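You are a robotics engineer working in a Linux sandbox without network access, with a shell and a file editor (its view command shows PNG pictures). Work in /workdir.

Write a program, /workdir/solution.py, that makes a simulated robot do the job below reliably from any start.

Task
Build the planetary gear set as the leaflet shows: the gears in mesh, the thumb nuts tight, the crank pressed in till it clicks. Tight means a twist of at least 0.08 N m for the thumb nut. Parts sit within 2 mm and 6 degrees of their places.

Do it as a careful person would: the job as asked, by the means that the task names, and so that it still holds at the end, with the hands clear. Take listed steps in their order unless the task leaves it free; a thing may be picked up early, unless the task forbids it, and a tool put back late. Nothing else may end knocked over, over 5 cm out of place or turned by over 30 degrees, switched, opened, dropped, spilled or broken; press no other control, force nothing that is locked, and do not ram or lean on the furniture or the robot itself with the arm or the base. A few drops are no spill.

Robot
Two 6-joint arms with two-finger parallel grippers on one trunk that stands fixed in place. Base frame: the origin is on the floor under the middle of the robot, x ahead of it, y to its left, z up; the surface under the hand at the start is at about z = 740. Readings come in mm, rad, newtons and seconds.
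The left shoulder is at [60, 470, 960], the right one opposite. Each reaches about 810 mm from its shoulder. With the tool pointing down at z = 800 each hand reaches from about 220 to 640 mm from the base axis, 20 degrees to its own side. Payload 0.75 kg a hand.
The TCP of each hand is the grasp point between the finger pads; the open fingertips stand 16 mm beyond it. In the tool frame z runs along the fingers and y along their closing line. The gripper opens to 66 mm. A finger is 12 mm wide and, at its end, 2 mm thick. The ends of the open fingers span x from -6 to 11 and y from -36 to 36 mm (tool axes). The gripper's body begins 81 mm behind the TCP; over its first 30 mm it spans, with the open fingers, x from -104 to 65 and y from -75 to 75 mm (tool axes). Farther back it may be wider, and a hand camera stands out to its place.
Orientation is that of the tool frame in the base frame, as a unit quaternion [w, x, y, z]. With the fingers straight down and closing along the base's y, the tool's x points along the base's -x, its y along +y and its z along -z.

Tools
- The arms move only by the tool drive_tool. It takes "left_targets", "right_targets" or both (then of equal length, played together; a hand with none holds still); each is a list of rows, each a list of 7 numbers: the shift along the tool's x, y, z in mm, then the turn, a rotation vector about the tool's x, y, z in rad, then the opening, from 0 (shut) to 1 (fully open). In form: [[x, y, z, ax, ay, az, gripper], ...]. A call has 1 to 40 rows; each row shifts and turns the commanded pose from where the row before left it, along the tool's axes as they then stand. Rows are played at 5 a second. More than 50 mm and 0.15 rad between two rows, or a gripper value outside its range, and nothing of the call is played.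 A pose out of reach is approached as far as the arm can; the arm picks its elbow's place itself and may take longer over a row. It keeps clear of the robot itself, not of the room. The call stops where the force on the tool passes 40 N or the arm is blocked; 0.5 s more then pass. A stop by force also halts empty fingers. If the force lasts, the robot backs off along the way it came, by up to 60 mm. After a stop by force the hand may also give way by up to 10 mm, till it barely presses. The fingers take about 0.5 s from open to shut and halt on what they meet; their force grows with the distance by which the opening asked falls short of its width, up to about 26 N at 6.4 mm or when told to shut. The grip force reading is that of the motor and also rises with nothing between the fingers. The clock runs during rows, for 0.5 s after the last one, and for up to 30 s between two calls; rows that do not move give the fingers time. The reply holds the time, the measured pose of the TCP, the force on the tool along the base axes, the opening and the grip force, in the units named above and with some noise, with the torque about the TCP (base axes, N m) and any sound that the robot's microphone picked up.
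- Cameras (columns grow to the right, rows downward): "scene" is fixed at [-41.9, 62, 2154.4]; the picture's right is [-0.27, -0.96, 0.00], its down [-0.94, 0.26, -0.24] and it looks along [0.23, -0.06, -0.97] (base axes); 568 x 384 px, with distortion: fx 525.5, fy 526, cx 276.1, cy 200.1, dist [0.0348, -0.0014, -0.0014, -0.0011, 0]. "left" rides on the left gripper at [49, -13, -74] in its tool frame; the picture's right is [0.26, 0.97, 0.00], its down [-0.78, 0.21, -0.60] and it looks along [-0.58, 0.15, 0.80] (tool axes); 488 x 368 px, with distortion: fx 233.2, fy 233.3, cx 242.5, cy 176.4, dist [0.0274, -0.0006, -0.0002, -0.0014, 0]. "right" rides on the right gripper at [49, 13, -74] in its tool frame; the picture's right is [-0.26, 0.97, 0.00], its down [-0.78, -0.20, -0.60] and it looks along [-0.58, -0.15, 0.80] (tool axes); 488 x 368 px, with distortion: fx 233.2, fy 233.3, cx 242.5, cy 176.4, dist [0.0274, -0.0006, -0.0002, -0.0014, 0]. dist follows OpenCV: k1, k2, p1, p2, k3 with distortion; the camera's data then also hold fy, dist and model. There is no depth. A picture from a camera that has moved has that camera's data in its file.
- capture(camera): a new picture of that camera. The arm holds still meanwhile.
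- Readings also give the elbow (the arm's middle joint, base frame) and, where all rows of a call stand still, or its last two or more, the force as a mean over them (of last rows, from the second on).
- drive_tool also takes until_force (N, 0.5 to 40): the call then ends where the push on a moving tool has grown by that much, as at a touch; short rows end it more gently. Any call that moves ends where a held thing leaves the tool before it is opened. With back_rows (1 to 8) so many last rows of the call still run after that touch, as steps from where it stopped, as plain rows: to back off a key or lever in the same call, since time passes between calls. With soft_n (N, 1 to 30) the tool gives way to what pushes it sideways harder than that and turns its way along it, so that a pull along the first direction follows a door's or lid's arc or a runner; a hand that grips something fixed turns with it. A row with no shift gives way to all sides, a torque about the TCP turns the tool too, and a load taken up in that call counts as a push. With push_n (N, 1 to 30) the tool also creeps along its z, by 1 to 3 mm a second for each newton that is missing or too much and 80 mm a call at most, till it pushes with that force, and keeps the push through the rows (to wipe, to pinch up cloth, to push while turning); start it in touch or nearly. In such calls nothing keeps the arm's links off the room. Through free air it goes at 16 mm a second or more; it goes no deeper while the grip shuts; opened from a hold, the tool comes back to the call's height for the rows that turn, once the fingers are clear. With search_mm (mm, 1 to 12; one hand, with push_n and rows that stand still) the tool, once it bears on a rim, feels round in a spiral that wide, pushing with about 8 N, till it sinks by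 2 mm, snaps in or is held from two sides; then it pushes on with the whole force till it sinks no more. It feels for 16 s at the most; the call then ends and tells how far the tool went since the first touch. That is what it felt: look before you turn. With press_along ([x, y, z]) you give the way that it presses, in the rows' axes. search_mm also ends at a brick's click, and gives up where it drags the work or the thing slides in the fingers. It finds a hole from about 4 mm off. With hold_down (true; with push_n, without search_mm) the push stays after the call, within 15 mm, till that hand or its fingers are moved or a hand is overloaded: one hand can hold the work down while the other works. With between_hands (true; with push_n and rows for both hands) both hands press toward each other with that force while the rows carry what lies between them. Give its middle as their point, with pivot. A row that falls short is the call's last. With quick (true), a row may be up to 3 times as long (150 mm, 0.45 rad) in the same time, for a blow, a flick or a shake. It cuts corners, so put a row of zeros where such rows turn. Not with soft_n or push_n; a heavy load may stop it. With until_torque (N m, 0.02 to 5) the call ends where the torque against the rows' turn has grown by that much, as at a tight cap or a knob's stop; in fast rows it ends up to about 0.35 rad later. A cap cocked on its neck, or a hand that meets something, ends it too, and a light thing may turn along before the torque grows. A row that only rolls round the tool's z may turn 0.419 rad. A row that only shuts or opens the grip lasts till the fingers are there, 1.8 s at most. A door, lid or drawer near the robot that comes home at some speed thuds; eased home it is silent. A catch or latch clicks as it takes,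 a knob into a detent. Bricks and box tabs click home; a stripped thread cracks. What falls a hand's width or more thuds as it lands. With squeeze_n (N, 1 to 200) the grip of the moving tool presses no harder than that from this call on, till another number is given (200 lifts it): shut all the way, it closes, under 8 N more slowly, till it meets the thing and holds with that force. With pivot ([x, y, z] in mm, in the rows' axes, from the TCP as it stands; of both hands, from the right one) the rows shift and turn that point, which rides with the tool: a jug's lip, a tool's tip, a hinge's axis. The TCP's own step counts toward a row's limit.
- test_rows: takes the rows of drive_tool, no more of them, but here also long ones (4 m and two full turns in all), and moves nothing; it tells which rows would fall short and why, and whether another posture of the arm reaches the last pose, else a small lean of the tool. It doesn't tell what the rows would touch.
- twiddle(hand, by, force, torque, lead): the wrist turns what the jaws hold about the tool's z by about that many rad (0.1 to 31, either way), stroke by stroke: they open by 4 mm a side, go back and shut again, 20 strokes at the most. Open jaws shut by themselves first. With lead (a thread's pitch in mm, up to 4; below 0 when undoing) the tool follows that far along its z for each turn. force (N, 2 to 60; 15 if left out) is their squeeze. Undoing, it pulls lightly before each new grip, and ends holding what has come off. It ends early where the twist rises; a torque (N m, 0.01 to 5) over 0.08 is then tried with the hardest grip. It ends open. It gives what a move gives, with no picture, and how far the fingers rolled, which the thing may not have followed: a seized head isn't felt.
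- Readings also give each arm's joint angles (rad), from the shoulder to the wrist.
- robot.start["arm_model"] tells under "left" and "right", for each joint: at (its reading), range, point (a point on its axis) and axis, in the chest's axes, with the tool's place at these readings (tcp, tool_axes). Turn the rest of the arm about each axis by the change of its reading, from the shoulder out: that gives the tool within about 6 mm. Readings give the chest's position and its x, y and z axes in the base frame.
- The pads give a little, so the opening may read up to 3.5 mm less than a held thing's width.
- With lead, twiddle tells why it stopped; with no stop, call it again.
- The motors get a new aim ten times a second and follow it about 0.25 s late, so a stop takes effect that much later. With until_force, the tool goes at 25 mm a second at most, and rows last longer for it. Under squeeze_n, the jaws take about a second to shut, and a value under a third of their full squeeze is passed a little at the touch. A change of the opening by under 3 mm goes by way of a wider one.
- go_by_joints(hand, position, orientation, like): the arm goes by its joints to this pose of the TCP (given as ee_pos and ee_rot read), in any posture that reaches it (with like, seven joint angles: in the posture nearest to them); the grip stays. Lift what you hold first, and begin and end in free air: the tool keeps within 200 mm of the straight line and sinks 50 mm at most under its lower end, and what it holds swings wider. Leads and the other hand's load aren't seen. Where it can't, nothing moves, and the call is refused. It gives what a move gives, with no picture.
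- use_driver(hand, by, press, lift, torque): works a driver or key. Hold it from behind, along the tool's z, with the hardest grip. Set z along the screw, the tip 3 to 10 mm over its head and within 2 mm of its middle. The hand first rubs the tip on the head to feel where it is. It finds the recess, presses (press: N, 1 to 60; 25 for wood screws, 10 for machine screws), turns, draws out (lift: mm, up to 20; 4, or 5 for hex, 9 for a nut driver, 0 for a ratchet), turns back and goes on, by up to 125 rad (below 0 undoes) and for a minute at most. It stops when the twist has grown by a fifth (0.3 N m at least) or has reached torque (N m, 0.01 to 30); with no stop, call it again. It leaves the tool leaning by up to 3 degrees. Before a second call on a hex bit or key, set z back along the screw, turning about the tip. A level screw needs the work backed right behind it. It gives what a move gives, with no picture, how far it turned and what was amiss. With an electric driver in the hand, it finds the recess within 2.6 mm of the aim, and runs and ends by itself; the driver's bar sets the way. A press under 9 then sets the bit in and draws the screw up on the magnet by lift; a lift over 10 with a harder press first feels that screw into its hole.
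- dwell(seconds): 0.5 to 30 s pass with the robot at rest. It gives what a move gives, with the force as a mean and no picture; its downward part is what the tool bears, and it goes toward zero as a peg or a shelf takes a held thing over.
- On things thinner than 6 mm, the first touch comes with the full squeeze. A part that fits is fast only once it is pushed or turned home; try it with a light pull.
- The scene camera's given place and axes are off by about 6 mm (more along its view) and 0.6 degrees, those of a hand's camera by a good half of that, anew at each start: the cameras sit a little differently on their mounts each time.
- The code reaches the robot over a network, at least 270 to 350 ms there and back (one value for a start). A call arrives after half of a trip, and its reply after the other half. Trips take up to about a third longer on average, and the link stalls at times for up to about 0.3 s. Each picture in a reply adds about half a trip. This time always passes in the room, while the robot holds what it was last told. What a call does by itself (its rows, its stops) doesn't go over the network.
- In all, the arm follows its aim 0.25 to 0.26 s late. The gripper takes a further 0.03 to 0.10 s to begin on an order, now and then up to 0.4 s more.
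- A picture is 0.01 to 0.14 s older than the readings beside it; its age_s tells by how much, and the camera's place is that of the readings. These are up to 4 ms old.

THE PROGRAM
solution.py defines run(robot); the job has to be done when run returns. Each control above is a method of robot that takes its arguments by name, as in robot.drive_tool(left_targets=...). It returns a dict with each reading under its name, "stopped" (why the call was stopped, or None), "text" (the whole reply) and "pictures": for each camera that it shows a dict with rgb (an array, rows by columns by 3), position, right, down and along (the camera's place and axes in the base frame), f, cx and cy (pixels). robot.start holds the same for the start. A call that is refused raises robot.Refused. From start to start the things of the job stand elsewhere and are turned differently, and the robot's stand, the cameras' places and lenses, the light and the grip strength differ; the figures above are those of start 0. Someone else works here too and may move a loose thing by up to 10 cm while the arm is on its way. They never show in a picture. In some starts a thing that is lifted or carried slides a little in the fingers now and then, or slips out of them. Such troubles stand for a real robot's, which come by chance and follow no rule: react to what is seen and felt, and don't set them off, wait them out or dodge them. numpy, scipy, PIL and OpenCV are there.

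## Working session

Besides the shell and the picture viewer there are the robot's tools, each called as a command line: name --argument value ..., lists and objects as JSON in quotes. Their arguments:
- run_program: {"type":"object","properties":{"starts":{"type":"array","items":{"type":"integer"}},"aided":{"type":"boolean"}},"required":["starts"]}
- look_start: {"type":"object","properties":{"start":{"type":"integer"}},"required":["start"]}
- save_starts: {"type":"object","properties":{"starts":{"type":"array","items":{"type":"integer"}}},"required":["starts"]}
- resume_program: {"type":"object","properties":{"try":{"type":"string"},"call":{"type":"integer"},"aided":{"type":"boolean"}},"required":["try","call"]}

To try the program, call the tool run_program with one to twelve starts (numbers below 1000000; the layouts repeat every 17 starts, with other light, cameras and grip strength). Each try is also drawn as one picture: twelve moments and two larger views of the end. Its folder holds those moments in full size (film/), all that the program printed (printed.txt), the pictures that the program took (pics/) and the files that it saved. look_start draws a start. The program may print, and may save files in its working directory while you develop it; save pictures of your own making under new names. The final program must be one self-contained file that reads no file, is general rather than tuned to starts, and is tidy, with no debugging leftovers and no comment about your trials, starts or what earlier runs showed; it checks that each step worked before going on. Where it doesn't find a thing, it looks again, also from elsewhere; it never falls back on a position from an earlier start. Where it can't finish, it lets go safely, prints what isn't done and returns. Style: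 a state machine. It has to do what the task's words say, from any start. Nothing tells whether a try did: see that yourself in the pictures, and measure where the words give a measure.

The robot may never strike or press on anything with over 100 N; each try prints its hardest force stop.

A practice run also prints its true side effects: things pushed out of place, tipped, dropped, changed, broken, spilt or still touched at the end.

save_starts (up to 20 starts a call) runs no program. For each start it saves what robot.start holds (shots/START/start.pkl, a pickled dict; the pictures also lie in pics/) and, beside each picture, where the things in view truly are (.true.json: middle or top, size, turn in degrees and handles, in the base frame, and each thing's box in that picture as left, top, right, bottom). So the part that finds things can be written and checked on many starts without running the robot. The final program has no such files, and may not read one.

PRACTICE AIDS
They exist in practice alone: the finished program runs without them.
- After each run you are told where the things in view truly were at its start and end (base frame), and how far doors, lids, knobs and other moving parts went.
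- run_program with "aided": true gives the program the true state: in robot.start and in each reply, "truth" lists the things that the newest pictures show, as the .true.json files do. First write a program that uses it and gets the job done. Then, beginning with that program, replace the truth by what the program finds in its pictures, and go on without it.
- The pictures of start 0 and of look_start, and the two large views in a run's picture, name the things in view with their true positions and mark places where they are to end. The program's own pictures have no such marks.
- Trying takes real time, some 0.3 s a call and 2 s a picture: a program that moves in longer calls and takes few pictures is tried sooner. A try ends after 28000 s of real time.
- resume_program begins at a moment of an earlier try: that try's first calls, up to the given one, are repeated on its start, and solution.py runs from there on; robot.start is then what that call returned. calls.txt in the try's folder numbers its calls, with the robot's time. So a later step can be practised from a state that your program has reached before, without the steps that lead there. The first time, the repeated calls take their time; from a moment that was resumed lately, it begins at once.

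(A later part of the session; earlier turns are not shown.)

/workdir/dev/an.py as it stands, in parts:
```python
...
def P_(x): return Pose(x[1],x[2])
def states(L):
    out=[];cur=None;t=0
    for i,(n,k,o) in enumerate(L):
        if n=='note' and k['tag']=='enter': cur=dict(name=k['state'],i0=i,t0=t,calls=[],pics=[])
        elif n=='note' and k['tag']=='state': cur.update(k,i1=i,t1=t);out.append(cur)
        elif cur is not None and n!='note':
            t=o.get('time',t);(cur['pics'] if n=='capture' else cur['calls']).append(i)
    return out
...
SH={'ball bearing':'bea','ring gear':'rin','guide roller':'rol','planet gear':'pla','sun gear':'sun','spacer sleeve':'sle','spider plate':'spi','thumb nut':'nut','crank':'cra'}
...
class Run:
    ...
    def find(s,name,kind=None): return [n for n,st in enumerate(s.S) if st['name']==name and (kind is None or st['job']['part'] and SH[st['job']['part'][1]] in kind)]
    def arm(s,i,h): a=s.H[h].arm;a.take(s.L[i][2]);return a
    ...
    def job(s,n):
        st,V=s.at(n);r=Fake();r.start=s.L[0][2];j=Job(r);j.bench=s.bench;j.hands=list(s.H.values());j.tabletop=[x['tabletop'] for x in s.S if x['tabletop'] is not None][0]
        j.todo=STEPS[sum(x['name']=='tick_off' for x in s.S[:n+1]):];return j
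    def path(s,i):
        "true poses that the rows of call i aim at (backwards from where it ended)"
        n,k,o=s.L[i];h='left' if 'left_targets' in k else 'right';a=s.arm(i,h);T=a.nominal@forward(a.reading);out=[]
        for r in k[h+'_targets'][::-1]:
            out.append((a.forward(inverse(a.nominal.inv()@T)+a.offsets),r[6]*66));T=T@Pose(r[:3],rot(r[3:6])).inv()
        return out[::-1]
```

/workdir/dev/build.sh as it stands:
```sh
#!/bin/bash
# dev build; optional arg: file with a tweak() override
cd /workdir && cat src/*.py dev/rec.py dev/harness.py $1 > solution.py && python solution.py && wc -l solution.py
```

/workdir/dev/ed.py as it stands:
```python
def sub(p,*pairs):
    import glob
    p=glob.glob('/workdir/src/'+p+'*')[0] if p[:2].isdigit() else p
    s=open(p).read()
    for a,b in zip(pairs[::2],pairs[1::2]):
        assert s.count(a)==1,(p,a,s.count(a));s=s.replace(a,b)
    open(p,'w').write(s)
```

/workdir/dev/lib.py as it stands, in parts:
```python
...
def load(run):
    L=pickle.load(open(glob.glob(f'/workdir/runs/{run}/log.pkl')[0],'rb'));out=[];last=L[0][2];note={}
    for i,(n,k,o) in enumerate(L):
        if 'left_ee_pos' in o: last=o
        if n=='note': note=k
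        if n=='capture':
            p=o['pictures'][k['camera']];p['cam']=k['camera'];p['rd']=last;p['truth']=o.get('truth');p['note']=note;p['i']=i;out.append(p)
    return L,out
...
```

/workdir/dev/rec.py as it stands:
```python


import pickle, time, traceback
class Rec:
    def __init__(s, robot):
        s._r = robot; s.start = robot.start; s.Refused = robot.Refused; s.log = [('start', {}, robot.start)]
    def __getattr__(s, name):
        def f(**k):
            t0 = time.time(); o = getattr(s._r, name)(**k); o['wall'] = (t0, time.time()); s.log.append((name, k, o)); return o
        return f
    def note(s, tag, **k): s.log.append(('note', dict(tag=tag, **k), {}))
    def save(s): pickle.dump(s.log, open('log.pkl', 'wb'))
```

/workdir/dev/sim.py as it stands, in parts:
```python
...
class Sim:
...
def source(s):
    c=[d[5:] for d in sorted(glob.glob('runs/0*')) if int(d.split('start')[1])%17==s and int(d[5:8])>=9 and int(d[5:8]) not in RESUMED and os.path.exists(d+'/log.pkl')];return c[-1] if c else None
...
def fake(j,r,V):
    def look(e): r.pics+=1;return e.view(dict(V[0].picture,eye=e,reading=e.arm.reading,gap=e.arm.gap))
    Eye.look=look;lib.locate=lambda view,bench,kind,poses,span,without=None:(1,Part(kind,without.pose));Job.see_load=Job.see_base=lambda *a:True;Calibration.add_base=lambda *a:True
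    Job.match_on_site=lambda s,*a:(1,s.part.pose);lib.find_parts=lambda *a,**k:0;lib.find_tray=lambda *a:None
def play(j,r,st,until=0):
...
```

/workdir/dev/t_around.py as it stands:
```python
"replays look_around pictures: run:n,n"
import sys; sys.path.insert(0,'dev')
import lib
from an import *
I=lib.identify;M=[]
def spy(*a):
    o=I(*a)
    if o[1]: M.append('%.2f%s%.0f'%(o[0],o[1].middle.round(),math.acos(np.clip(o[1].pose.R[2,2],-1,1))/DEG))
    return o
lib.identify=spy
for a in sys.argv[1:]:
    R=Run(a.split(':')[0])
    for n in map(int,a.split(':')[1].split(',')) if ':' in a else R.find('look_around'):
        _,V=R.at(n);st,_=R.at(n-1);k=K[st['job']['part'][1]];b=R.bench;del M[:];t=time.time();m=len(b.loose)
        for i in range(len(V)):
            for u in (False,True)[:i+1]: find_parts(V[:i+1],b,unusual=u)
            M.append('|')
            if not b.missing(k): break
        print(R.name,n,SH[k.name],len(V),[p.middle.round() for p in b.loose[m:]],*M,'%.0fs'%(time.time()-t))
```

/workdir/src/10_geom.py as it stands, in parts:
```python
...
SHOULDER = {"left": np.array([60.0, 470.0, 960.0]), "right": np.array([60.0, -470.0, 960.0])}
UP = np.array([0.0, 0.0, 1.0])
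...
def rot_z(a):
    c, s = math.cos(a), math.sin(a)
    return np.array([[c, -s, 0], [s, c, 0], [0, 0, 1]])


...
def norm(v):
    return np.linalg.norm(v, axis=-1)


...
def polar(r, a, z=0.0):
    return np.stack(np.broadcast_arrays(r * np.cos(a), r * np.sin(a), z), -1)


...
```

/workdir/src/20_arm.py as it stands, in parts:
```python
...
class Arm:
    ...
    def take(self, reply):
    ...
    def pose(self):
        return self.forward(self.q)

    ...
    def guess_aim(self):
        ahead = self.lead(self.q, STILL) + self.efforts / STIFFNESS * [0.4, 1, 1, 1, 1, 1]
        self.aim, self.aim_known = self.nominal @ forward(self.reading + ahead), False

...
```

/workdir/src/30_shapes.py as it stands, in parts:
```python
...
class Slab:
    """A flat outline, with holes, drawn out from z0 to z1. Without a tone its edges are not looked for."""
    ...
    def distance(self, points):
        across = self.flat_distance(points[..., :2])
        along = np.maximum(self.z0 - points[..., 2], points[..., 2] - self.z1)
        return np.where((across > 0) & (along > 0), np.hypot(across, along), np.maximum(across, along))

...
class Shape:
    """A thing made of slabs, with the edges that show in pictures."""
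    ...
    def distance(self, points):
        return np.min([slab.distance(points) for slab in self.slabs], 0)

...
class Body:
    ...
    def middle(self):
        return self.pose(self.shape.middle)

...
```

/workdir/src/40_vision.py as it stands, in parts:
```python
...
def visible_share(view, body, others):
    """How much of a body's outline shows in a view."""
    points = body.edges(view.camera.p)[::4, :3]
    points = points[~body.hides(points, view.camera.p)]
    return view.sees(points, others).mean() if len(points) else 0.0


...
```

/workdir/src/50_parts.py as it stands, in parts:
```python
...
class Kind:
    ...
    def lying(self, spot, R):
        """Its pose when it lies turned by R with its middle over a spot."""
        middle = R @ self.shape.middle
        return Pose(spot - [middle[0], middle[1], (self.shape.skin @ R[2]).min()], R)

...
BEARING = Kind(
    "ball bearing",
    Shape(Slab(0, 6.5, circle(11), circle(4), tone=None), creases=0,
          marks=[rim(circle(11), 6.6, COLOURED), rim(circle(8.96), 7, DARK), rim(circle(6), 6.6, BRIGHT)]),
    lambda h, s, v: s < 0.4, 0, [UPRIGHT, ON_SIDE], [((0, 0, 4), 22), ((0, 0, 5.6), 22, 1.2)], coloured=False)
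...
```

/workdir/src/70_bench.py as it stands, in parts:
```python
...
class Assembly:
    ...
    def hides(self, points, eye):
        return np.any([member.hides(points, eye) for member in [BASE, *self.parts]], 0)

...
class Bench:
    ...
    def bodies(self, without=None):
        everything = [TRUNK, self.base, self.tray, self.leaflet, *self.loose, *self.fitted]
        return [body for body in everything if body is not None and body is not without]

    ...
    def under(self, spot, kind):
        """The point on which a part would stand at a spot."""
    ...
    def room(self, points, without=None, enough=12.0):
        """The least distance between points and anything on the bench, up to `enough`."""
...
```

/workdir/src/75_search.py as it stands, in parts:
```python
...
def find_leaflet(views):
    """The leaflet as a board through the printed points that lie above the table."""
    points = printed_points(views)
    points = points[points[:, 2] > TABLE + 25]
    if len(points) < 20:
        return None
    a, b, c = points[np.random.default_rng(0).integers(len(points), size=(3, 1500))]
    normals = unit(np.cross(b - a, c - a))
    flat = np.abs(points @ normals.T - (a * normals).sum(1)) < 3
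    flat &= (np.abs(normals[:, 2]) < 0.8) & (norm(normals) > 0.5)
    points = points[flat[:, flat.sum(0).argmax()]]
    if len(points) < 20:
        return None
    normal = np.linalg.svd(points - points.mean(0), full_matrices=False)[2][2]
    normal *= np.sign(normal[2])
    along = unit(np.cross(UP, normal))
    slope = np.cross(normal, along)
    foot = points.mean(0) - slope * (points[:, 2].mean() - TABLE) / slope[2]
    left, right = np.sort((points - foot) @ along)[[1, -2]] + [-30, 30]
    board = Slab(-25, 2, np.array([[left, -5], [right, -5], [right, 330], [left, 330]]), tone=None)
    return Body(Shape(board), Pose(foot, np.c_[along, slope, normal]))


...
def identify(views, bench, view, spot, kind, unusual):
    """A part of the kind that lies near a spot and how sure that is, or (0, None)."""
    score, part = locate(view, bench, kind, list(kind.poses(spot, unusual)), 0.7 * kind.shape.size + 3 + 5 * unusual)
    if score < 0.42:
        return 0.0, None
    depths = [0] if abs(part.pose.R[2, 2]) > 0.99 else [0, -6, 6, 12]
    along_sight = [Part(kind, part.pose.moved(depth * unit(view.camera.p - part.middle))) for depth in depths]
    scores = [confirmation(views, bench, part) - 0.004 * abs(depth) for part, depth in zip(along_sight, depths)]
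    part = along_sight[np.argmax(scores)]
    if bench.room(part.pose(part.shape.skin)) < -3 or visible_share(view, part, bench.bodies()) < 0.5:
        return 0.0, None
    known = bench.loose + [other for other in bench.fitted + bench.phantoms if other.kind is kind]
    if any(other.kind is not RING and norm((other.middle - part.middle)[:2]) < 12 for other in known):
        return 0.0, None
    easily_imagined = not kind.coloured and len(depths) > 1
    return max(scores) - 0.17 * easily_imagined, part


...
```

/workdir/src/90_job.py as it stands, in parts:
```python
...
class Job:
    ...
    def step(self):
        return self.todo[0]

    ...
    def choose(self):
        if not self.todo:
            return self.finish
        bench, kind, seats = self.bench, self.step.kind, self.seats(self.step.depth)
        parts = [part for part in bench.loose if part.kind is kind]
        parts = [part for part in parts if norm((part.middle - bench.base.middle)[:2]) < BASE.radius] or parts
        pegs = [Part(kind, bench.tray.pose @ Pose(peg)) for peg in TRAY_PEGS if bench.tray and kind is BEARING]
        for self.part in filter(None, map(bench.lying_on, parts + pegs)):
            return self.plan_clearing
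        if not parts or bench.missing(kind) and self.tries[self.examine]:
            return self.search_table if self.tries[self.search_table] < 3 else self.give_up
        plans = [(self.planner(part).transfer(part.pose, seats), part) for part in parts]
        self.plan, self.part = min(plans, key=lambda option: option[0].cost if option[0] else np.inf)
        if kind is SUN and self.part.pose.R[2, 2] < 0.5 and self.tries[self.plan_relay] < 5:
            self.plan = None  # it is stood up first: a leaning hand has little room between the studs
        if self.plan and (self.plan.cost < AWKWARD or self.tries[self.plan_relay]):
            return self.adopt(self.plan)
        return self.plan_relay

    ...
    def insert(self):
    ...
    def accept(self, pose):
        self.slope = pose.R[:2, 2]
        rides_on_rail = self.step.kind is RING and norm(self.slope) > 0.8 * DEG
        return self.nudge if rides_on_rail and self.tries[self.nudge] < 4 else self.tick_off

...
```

```bash
cd /workdir && cat > /tmp/e.py <<'E'
import sys; sys.path.insert(0,'dev')
from ed import sub
sub('75','''np.sort((points - foot) @ along)[[1, -2]] + [-30, 30]''','''np.percentile((points - foot) @ along, [0.3, 99.7]) + [-18, 27]''',
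'''    if bench.room(part.pose(part.shape.skin)) < -3 or visible_share(view, part, bench.bodies()) < 0.5:
''','''    overlap = -bench.room(part.pose(part.shape.skin), bench.leaflet if kind.coloured else None)
    if overlap > 3 or visible_share(view, part, bench.bodies()) < 0.5:
''')
E
python /tmp/e.py; export OMP_NUM_THREADS=1; python dev/t_around.py 027_start112:149; cat > /tmp/t.py <<'E'
import sys; sys.path.insert(0,'dev')
from an import *
# where did "someone" move things?
for d in sorted(glob.glob('runs/0*'))[int(sys.argv[1])::2]:
    run=d[5:]
    if int(run[:3]) not in (17,18,19,22,24,27) or not os.path.exists(d+'/log.pkl'): continue
    L,P=load(run);S=states(L)
    for n,s in enumerate(S):
        if s['name']=='look_around' and S[n-1]['name']=='approach':
            k=s['job']['part'][1];old=P_(S[n-1]['job']['part'][2]);new=[P_(p[2]) for p in s['loose'][len(S[n-1]['loose']):]]
            print(run,n,SH[k],old.p.round(),[(p.p.round(),round(float(norm(p.p-old.p))),round(p.R[2,2],1)) for p in new],'t%.0f'%s['t0'])
E
(python /tmp/t.py 0 & python /tmp/t.py 1; wait) | sort
```

```text
027_start112 149 spi 3 [array([ 640., -314.,  744.])] 0.81[ 640. -314.  744.]0 | 0s
017_start32 116 sle [470. 182. 746.] [(array([500., 188., 746.]), 30, np.float64(1.0))] t817
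017_start33 224 cra [368. 164. 783.] [(array([370., 167., 783.]), 3, np.float64(-0.9))] t1764
017_start34 107 sun [248. 228. 740.] [(array([249., 183., 754.]), 47, np.float64(-0.1))] t772
018_start41 125 sle [422. 343. 746.] [(array([379., 323., 746.]), 48, np.float64(1.0))] t684
018_start43 125 sle [269. 163. 740.] [(array([324., 146., 740.]), 58, np.float64(1.0))] t675
018_start50 24 nut [419. 121. 740.] [(array([426., 189., 740.]), 68, np.float64(1.0))] t242
019_start33 227 cra [367. 166. 783.] [(array([369., 169., 782.]), 4, np.float64(-0.9))] t1500
019_start33 237 cra [366. 182. 783.] [(array([369., 185., 781.]), 5, np.float64(-0.9))] t1570
022_start65 105 sun [292.  94. 740.] [(array([205.,  53., 757.]), 98, np.float64(-0.1))] t553
022_start66 109 sun [320. 208. 740.] [(array([203., 191., 760.]), 119, np.float64(-0.2))] t663
022_start67 176 nut [416. 173. 740.] [(array([487., 111., 740.]), 94, np.float64(1.0))] t974
024_start75 44 rin [552. -97. 740.] [(array([501., -81., 740.]), 54, np.float64(1.0))] t342
024_start76 139 sle [275. -57. 740.] [(array([246.,  15., 740.]), 78, np.float64(1.0))] t859
024_start79 204 cra [611. 199. 750.] [(array([634., 255., 750.]), 61, np.float64(-0.0))] t1352
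024_start79 44 rin [ 532. -141.  740.] [(array([ 530., -142.,  740.]), 2, np.float64(1.0))] t343
027_start112 149 spi [ 550. -354.  740.] [] t775
027_start117 84 pla [ 472. -314.  740.] [(array([ 497., -233.,  740.]), 85, np.float64(1.0))] t577
```

```bash
cd /workdir && cat > dev/t_moved.py <<'E'
"Monte Carlo dry run: the next part is moved at random; does the step finish? args: seed seconds"
import sys; sys.path.insert(0,'dev')
from sim import *
rng=np.random.default_rng(int(sys.argv[1]));T0=time.time();N=0
for lay in list(range(17))[int(sys.argv[1])%2::2]:
    run=source(lay);R=Run(run);t1=time.time()
    ticks=[n for n in R.find('tick_off') if n+2<len(R.S) and R.S[n+2]['name'] in('approach','plan_relay')]
    while time.time()-t1<float(sys.argv[2])/9:
        n=int(rng.choice(ticks));j=R.job(n);r=Sim(R.L[0][2]);j.robot=r;r.arms={h.side:h.arm for h in j.hands};r.job=j;j.hand=j.hands[0];b=j.bench
        if j.step.kind is BEARING and rng.random()<.8: continue
        for h in j.hands: h.arm.robot=r;h.arm.take(R.L[[i for s in R.S[:n+1] for i in s['calls']][-1]][2]);h.arm.guess_aim();h.load=None;h.parked=False
        lp=b.leaflet.shape.slabs[0].loops[0].copy();lp[:,0]=lp[:,0].mean()+np.sign(lp[:,0]-lp[:,0].mean())*215;b.leaflet=Body(Shape(Slab(-25,2,lp,tone=None)),b.leaflet.pose)
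        c=[p for p in b.loose if p.kind is j.step.kind]
        if not c: continue
        p=c[rng.integers(len(c))];spot=b.under(p.middle+polar(rng.uniform(40,100),rng.uniform(0,6.3)),None)
        p.pose=p.kind.lying(spot,rot_z(rng.uniform(-.5,.5))@p.pose.R);sk=p.pose(p.shape.skin)
        if b.room(sk+1.5*UP,p)<1 or min([x.distance(sk+1.5*UP).min() for x in b.bodies(p) if x is not b.tray])<4 or spot[0]<210 or min(norm(spot-s) for s in SHOULDER.values())>740 or b.leaflet.hides(p.middle[None],p.middle+[-20,0,300])[0]: continue
        at=p.middle.round();fake(j,r,list(R.V.values())[:1]);k=len(j.todo);o=play(j,r,j.choose,k-1);N+=1
        if len(b.fitted)!=21-k or o.count(':')>2 or 'SET_A' in o or 'SEARCH' in o: print('BAD' if len(b.fitted)!=21-k else 'ok',run,n,SH[p.kind.name],at,o[:200],flush=True)
print(N,'cases')
E
export OMP_NUM_THREADS=1; (python dev/t_moved.py 0 400 > /tmp/o0 & python dev/t_moved.py 1 400 > /tmp/o1; wait); cat /tmp/o0 /tmp/o1 | grep -v "^Not fitted"
```

```text
226 cases
212 cases
```

```bash
cd /workdir; cat src/*.py > /tmp/final_v3.py; bash dev/build.sh
```

```text
2186 solution.py
```

run_program --starts '[118,119,120,121,122,123,124,125]' --aided false

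```text
start 118: the program ran to its end; ended at 1545 s after 806 calls; force stops 0; side effects: none; picture: runs/028_start118/film.png
truly, at the start (base frame, mm): gear set base middle [603.0, 52.0, 775.0], turned -78.0 degrees; ball bearing middle [568.0, 355.0, 756.0], turned -83.0 degrees; ball bearing middle [573.0, 310.0, 756.0], turned -83.0 degrees; ball bearing middle [579.0, 265.0, 756.0], turned -83.0 degrees; ball bearing middle [584.0, 221.0, 756.0], turned -83.0 degrees; ring gear middle [611.0, -150.0, 747.0], turned -149.0 degrees; planet gear middle [359.0, 50.0, 751.0], turned -162.0 degrees; spacer sleeve middle [670.0, 231.0, 759.0], turned -6.0 degrees; planet gear middle [498.0, -371.0, 751.0], turned -124.0 degrees; spacer sleeve middle [371.0, 272.0, 753.0], turned 55.0 degrees; planet gear middle [318.0, -217.0, 751.0], turned 9.0 degrees; spacer sleeve middle [399.0, 238.0, 753.0], turned 24.0 degrees; guide roller middle [412.0, -8.0, 750.0], turned -108.0 degrees; guide roller middle [462.0, 213.0, 750.0], turned -135.0 degrees; guide roller middle [446.0, 436.0, 750.0], turned -116.0 degrees; sun gear middle [476.0, 279.0, 763.0], turned -47.0 degrees
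truly, at the end (base frame, mm): gear set base middle [389.0, 39.0, 775.0], turned -83.0 degrees; ring gear middle [389.0, 39.0, 763.0], turned -137.0 degrees; planet gear middle [371.0, 63.0, 769.0], turned -169.0 degrees; planet gear middle [378.0, 11.0, 769.0], turned -69.0 degrees; planet gear middle [419.0, 43.0, 769.0], turned -50.0 degrees; guide roller middle [324.0, 30.0, 770.0], turned -80.0 degrees; guide roller middle [429.0, -13.0, 770.0], turned 156.0 degrees; guide roller middle [414.0, 99.0, 770.0], turned -153.0 degrees; sun gear middle [389.0, 39.0, 776.0], turned -102.0 degrees; spider plate middle [385.0, 45.0, 795.0], turned 38.0 degrees; thumb nut middle [371.0, 63.0, 807.0], turned 61.0 degrees; thumb nut middle [377.0, 11.0, 807.0], turned 79.0 degrees; thumb nut middle [419.0, 43.0, 807.0], turned -12.0 degrees; crank middle [406.0, 27.0, 818.0], turned -36.0 degrees

start 119: the program ran to its end; ended at 1360 s after 714 calls; force stops 0; side effects: none; picture: runs/028_start119/film.png
truly, at the start (base frame, mm): gear set base middle [459.0, 47.0, 775.0], turned -92.0 degrees; ball bearing middle [404.0, 352.0, 756.0], turned -90.0 degrees; ball bearing middle [404.0, 307.0, 756.0], turned -90.0 degrees; ball bearing middle [404.0, 262.0, 756.0], turned -90.0 degrees; ball bearing middle [404.0, 217.0, 756.0], turned -90.0 degrees; ring gear middle [465.0, -135.0, 747.0], turned -62.0 degrees; planet gear middle [614.0, -241.0, 751.0], turned -119.0 degrees; spacer sleeve middle [568.0, 167.0, 753.0], turned -58.0 degrees; planet gear middle [326.0, -108.0, 751.0], turned -80.0 degrees; spacer sleeve middle [321.0, 135.0, 753.0], turned -133.0 degrees; planet gear middle [373.0, -341.0, 751.0], turned 29.0 degrees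; spacer sleeve middle [288.0, 22.0, 753.0], turned -159.0 degrees; guide roller middle [226.0, 308.0, 750.0], turned -117.0 degrees; guide roller middle [290.0, 408.0, 750.0], turned 167.0 degrees; guide roller middle [439.0, 443.0, 750.0], turned 20.0 degrees; sun gear middle [242.0, 227.0, 763.0], turned -119.0 degrees
truly, at the end (base frame, mm): gear set base middle [390.0, 47.0, 775.0], turned -89.0 degrees; ring gear middle [390.0, 47.0, 763.0], turned -11.0 degrees; planet gear middle [375.0, 72.0, 769.0], turned -60.0 degrees; planet gear middle [376.0, 20.0, 769.0], turned -81.0 degrees; planet gear middle [420.0, 48.0, 769.0], turned 139.0 degrees; guide roller middle [421.0, 104.0, 770.0], turned -74.0 degrees; guide roller middle [424.0, -9.0, 770.0], turned 33.0 degrees; guide roller middle [325.0, 45.0, 770.0], turned -33.0 degrees; spider plate middle [386.0, 54.0, 795.0], turned 31.0 degrees; thumb nut middle [376.0, 20.0, 807.0], turned -137.0 degrees; thumb nut middle [375.0, 72.0, 807.0], turned -148.0 degrees; thumb nut middle [420.0, 47.0, 807.0], turned -85.0 degrees; crank middle [381.0, 66.0, 818.0], turned 116.0 degrees; peg board middle [453.0, 285.0, 764.0], turned -90.0 degrees

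start 120: the program ran to its end; ended at 1473 s after 763 calls; force stops 0; side effects: none; picture: runs/028_start120/film.png
truly, at the start (base frame, mm): gear set base middle [479.0, 29.0, 775.0], turned -84.0 degrees; ball bearing middle [452.0, 364.0, 756.0], turned -92.0 degrees; ball bearing middle [451.0, 319.0, 756.0], turned -92.0 degrees; ball bearing middle [450.0, 274.0, 756.0], turned -92.0 degrees; ball bearing middle [449.0, 229.0, 756.0], turned -92.0 degrees; ring gear middle [508.0, -142.0, 747.0], turned -100.0 degrees; planet gear middle [377.0, -165.0, 751.0], turned 174.0 degrees; spacer sleeve middle [413.0, 152.0, 753.0], turned 75.0 degrees; planet gear middle [288.0, -126.0, 751.0], turned 96.0 degrees; spacer sleeve middle [630.0, 144.0, 753.0], turned 4.0 degrees; planet gear middle [616.0, 2.0, 751.0], turned -78.0 degrees; spacer sleeve middle [285.0, 298.0, 753.0], turned -4.0 degrees; guide roller middle [393.0, 422.0, 750.0], turned 169.0 degrees; guide roller middle [615.0, 317.0, 750.0], turned -72.0 degrees; guide roller middle [389.0, 242.0, 750.0], turned 170.0 degrees; sun gear middle [292.0, 143.0, 763.0], turned 109.0 degrees
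truly, at the end (base frame, mm): gear set base middle [391.0, -46.0, 775.0], turned -96.0 degrees; ring gear middle [391.0, -47.0, 763.0], turned -99.0 degrees; planet gear middle [374.0, -70.0, 769.0], turned 177.0 degrees; spacer sleeve middle [379.0, -19.0, 778.0], turned 59.0 degrees; planet gear middle [379.0, -18.0, 769.0], turned 116.0 degrees; spacer sleeve middle [374.0, -70.0, 778.0], turned -29.0 degrees; planet gear middle [421.0, -49.0, 769.0], turned -144.0 degrees; spacer sleeve middle [421.0, -49.0, 778.0], turned 132.0 degrees; guide roller middle [430.0, 7.0, 770.0], turned 1.0 degrees; guide roller middle [326.0, -39.0, 770.0], turned -77.0 degrees; guide roller middle [418.0, -106.0, 770.0], turned -15.0 degrees; sun gear middle [391.0, -46.0, 776.0], turned 157.0 degrees; spider plate middle [398.0, -46.0, 795.0], turned -96.0 degrees; thumb nut middle [374.0, -70.0, 807.0], turned -75.0 degrees; thumb nut middle [421.0, -49.0, 807.0], turned 12.0 degrees; thumb nut middle [379.0, -19.0, 807.0], turned -12.0 degrees

start 121: the program ran to its end; ended at 1605 s after 848 calls; force stops 0; side effects: none; picture: runs/028_start121/film.png
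truly, at the start (base frame, mm): gear set base middle [534.0, 91.0, 775.0], turned -85.0 degrees; ball bearing middle [504.0, 402.0, 756.0], turned -90.0 degrees; ball bearing middle [504.0, 357.0, 756.0], turned -90.0 degrees; ball bearing middle [504.0, 313.0, 756.0], turned -92.0 degrees; ball bearing middle [504.0, 268.0, 756.0], turned -90.0 degrees; ring gear middle [622.0, -101.0, 747.0], turned -116.0 degrees; planet gear middle [427.0, 269.0, 751.0], turned 20.0 degrees; spacer sleeve middle [669.0, 210.0, 753.0], turned 54.0 degrees; planet gear middle [524.0, -247.0, 751.0], turned 67.0 degrees; spacer sleeve middle [680.0, 130.0, 753.0], turned -133.0 degrees; planet gear middle [459.0, -52.0, 751.0], turned 25.0 degrees; spacer sleeve middle [551.0, 370.0, 759.0], turned 104.0 degrees; guide roller middle [352.0, 162.0, 750.0], turned -170.0 degrees; guide roller middle [391.0, -20.0, 750.0], turned 7.0 degrees; guide roller middle [398.0, 354.0, 750.0], turned -5.0 degrees; sun gear middle [608.0, 214.0, 763.0], turned 48.0 degrees
truly, at the end (base frame, mm): gear set base middle [394.0, 50.0, 775.0], turned -77.0 degrees; ring gear middle [394.0, 50.0, 763.0], turned -50.0 degrees; planet gear middle [423.0, 57.0, 769.0], turned -5.0 degrees; planet gear middle [385.0, 22.0, 769.0], turned 96.0 degrees; planet gear middle [373.0, 72.0, 769.0], turned 36.0 degrees; guide roller middle [413.0, 113.0, 770.0], turned -164.0 degrees; guide roller middle [330.0, 35.0, 770.0], turned 13.0 degrees; guide roller middle [439.0, 3.0, 770.0], turned -42.0 degrees; spider plate middle [401.0, 52.0, 795.0], turned -77.0 degrees; thumb nut middle [373.0, 72.0, 807.0], turned -30.0 degrees; thumb nut middle [423.0, 57.0, 807.0], turned -57.0 degrees; thumb nut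 middle [385.0, 21.0, 807.0], turned -33.0 degrees; crank middle [384.0, 69.0, 818.0], turned 118.0 degrees; peg board middle [553.0, 335.0, 764.0], turned -90.0 degrees

start 122: the program ran to its end; ended at 1567 s after 818 calls; force stops 0; side effects: none; picture: runs/028_start122/film.png
truly, at the start (base frame, mm): gear set base middle [388.0, 29.0, 775.0], turned -96.0 degrees; ball bearing middle [306.0, 321.0, 756.0], turned -90.0 degrees; ball bearing middle [306.0, 276.0, 756.0], turned -90.0 degrees; ball bearing middle [306.0, 231.0, 756.0], turned -90.0 degrees; ball bearing middle [306.0, 186.0, 756.0], turned -90.0 degrees; ring gear middle [418.0, -140.0, 747.0], turned -175.0 degrees; planet gear middle [245.0, -154.0, 751.0], turned 72.0 degrees; spacer sleeve middle [530.0, 229.0, 753.0], turned 91.0 degrees; planet gear middle [405.0, -306.0, 751.0], turned 31.0 degrees; spacer sleeve middle [516.0, -22.0, 753.0], turned 99.0 degrees; planet gear middle [315.0, -326.0, 751.0], turned 151.0 degrees; spacer sleeve middle [273.0, 380.0, 753.0], turned 109.0 degrees; guide roller middle [465.0, 171.0, 750.0], turned -78.0 degrees; guide roller middle [249.0, 271.0, 750.0], turned -83.0 degrees; guide roller middle [225.0, 342.0, 750.0], turned -175.0 degrees; sun gear middle [500.0, 320.0, 763.0], turned -49.0 degrees
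truly, at the end (base frame, mm): gear set base middle [387.0, 29.0, 775.0], turned -96.0 degrees; ring gear middle [387.0, 29.0, 763.0], turned 151.0 degrees; planet gear middle [375.0, 57.0, 769.0], turned 2.0 degrees; planet gear middle [369.0, 5.0, 769.0], turned 84.0 degrees; planet gear middle [416.0, 26.0, 769.0], turned -20.0 degrees; guide roller middle [322.0, 36.0, 770.0], turned -113.0 degrees; guide roller middle [413.0, -31.0, 770.0], turned 31.0 degrees; guide roller middle [426.0, 82.0, 770.0], turned -138.0 degrees; sun gear middle [387.0, 29.0, 776.0], turned -94.0 degrees; spider plate middle [395.0, 29.0, 795.0], turned -96.0 degrees; thumb nut middle [417.0, 26.0, 807.0], turned -75.0 degrees; thumb nut middle [375.0, 56.0, 807.0], turned 29.0 degrees; thumb nut middle [369.0, 5.0, 807.0], turned 34.0 degrees; crank middle [404.0, 17.0, 818.0], turned -36.0 degrees; peg board middle [355.0, 253.0, 764.0], turned -90.0 degrees

start 123: the program ran to its end; ended at 1492 s after 824 calls; force stops 0; side effects: none; picture: runs/028_start123/film.png
truly, at the start (base frame, mm): gear set base middle [471.0, -11.0, 775.0], turned -89.0 degrees; ball bearing middle [454.0, 302.0, 756.0], turned -90.0 degrees; ball bearing middle [454.0, 257.0, 756.0], turned -90.0 degrees; ball bearing middle [454.0, 212.0, 756.0], turned -90.0 degrees; ball bearing middle [454.0, 167.0, 756.0], turned -90.0 degrees; ring gear middle [465.0, -222.0, 747.0], turned 136.0 degrees; planet gear middle [611.0, 9.0, 751.0], turned 135.0 degrees; spacer sleeve middle [609.0, 235.0, 753.0], turned -36.0 degrees; planet gear middle [432.0, -364.0, 751.0], turned 7.0 degrees; spacer sleeve middle [376.0, 344.0, 753.0], turned 165.0 degrees; planet gear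 middle [454.0, -441.0, 751.0], turned 124.0 degrees; spacer sleeve middle [349.0, -31.0, 753.0], turned 58.0 degrees; guide roller middle [314.0, 105.0, 750.0], turned -65.0 degrees; guide roller middle [340.0, -101.0, 750.0], turned 67.0 degrees; guide roller middle [286.0, 219.0, 750.0], turned -15.0 degrees; sun gear middle [681.0, 139.0, 763.0], turned 107.0 degrees
truly, at the end (base frame, mm): gear set base middle [390.0, -39.0, 775.0], turned -76.0 degrees; ball bearing middle [390.0, -40.0, 755.0], turned -46.0 degrees; ring gear middle [390.0, -40.0, 763.0], turned 128.0 degrees; planet gear middle [419.0, -32.0, 769.0], turned 48.0 degrees; spacer sleeve middle [382.0, -68.0, 778.0], turned -60.0 degrees; planet gear middle [382.0, -68.0, 769.0], turned 28.0 degrees; spacer sleeve middle [419.0, -32.0, 778.0], turned -141.0 degrees; planet gear middle [369.0, -18.0, 769.0], turned -171.0 degrees; spacer sleeve middle [369.0, -18.0, 778.0], turned 42.0 degrees; guide roller middle [435.0, -86.0, 770.0], turned -106.0 degrees; guide roller middle [326.0, -55.0, 770.0], turned 69.0 degrees; guide roller middle [407.0, 23.0, 770.0], turned -29.0 degrees; sun gear middle [390.0, -40.0, 775.0], turned 129.0 degrees; spider plate middle [398.0, -38.0, 795.0], turned -76.0 degrees; thumb nut middle [382.0, -68.0, 807.0], turned -35.0 degrees; thumb nut middle [340.0, 40.0, 747.0], turned -66.0 degrees
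Not fitted: 1 x thumb nut
Not fitted: 1 x crank

start 124: the program ran to its end; ended at 1513 s after 782 calls; force stops 0; side effects: none; picture: runs/028_start124/film.png
truly, at the start (base frame, mm): gear set base middle [435.0, 86.0, 775.0], turned -84.0 degrees; ball bearing middle [404.0, 353.0, 756.0], turned -90.0 degrees; ball bearing middle [404.0, 308.0, 756.0], turned -90.0 degrees; ball bearing middle [404.0, 263.0, 756.0], turned -90.0 degrees; ball bearing middle [404.0, 218.0, 756.0], turned -90.0 degrees; ring gear middle [506.0, -115.0, 747.0], turned 60.0 degrees; planet gear middle [291.0, 208.0, 751.0], turned -98.0 degrees; spacer sleeve middle [323.0, 381.0, 753.0], turned 35.0 degrees; planet gear middle [427.0, -298.0, 751.0], turned 50.0 degrees; spacer sleeve middle [594.0, 280.0, 753.0], turned 101.0 degrees; planet gear middle [277.0, -215.0, 751.0], turned 36.0 degrees; spacer sleeve middle [250.0, 292.0, 753.0], turned -177.0 degrees; guide roller middle [577.0, 177.0, 750.0], turned 116.0 degrees; guide roller middle [218.0, 384.0, 750.0], turned 86.0 degrees; guide roller middle [451.0, 447.0, 750.0], turned 98.0 degrees; sun gear middle [566.0, 51.0, 763.0], turned -140.0 degrees
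truly, at the end (base frame, mm): gear set base middle [394.0, 39.0, 775.0], turned -87.0 degrees; ring gear middle [394.0, 39.0, 763.0], turned 91.0 degrees; planet gear middle [378.0, 65.0, 769.0], turned -112.0 degrees; planet gear middle [381.0, 12.0, 769.0], turned 91.0 degrees; planet gear middle [424.0, 41.0, 769.0], turned -30.0 degrees; guide roller middle [430.0, -16.0, 770.0], turned 69.0 degrees; guide roller middle [424.0, 97.0, 770.0], turned 93.0 degrees; guide roller middle [329.0, 36.0, 770.0], turned 46.0 degrees; spider plate middle [389.0, 46.0, 795.0], turned 33.0 degrees; thumb nut middle [424.0, 41.0, 807.0], turned -117.0 degrees; thumb nut middle [380.0, 12.0, 807.0], turned 101.0 degrees; thumb nut middle [378.0, 64.0, 807.0], turned 151.0 degrees; crank middle [378.0, 53.0, 818.0], turned 137.0 degrees; peg board middle [453.0, 285.0, 764.0], turned -90.0 degrees
Stopped in carry: stopped in row 14 (left hand): the held thing left the tool; the comma
Stopped in carry: stopped in row 12 (left hand): the held thing left the tool; the comma

start 125: the program ran to its end; ended at 1445 s after 751 calls; force stops 0; side effects: none; picture: runs/028_start125/film.png
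truly, at the start (base frame, mm): gear set base middle [414.0, 2.0, 775.0], turned -87.0 degrees; ball bearing middle [461.0, 281.0, 756.0], turned -76.0 degrees; ball bearing middle [473.0, 238.0, 756.0], turned -76.0 degrees; ball bearing middle [484.0, 194.0, 756.0], turned -76.0 degrees; ball bearing middle [495.0, 151.0, 756.0], turned -76.0 degrees; ring gear middle [483.0, -186.0, 747.0], turned 144.0 degrees; planet gear middle [283.0, -168.0, 751.0], turned -144.0 degrees; spacer sleeve middle [348.0, 376.0, 753.0], turned 40.0 degrees; planet gear middle [250.0, -72.0, 751.0], turned 151.0 degrees; spacer sleeve middle [296.0, 58.0, 753.0], turned -154.0 degrees; planet gear middle [337.0, -278.0, 751.0], turned 16.0 degrees; spacer sleeve middle [392.0, 357.0, 753.0], turned -54.0 degrees; guide roller middle [298.0, 330.0, 750.0], turned 148.0 degrees; guide roller middle [585.0, -2.0, 750.0], turned -152.0 degrees; guide roller middle [243.0, 57.0, 750.0], turned 108.0 degrees; sun gear middle [238.0, 169.0, 763.0], turned -45.0 degrees
truly, at the end (base frame, mm): gear set base middle [393.0, -45.0, 775.0], turned -86.0 degrees; ring gear middle [393.0, -46.0, 763.0], turned 126.0 degrees; planet gear middle [377.0, -20.0, 769.0], turned -139.0 degrees; planet gear middle [380.0, -72.0, 769.0], turned 141.0 degrees; planet gear middle [423.0, -43.0, 769.0], turned 19.0 degrees; guide roller middle [423.0, 13.0, 770.0], turned -121.0 degrees; guide roller middle [429.0, -99.0, 770.0], turned -71.0 degrees; guide roller middle [328.0, -49.0, 770.0], turned 174.0 degrees; sun gear middle [393.0, -44.0, 776.0], turned 25.0 degrees; spider plate middle [401.0, -44.0, 795.0], turned -86.0 degrees; thumb nut middle [423.0, -43.0, 807.0], turned 162.0 degrees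; thumb nut middle [380.0, -72.0, 807.0], turned -135.0 degrees; thumb nut middle [377.0, -20.0, 807.0], turned -101.0 degrees; crank middle [386.0, -25.0, 818.0], turned 110.0 degrees; peg board middle [526.0, 228.0, 764.0], turned -76.0 degrees
```

```bash
cd /workdir && ls && python dev/brief.py 028_start123 | head -150
```

```text
__pycache__
dev
pics
runs
shots
solution.py
src
start0
v
028_start123 ro> sl> SLIDE_BASE#16 bew1 be be be ri ro ro row2#86 pl plw1 plw1 suw1 sl sl sl sp nu N7 nu N7 REapproach#187 REapproach#189 REapproach#191 REapproach#193 REapproach#195 REapproach#197 REapproach#199 REapproach#201 GIVE_UP#202 FINISH#203 t1492 
```

```bash
cd /workdir && python dev/brief.py 028_start123:180-203 | cut -c1-260 | head -150; cat runs/028_start123/printed.txt | tail -20
```

```text
028_start123 180:inspect(2s b0.60 site0.61@-0.0) 181:tick_off(0s) 
182:choose(nut r 0s) 183:approach(4s loc0.26,0.60) 
184:choose(nut r 0s) 185:approach(8s loc0.79,0.80) 186:grasp(22s) 187:approach(2s loc0.82) 188:grasp(21s) 189:approach(2s loc0.81) 190:grasp(21s) 191:approach(2s loc0.80) 192:grasp(21s) 193:approach(3s loc0.81) 194:grasp(21s) 195:approach(2s loc0.79,0.83) 196:
Not fitted: 1 x thumb nut
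Not fitted: 1 x crank
```

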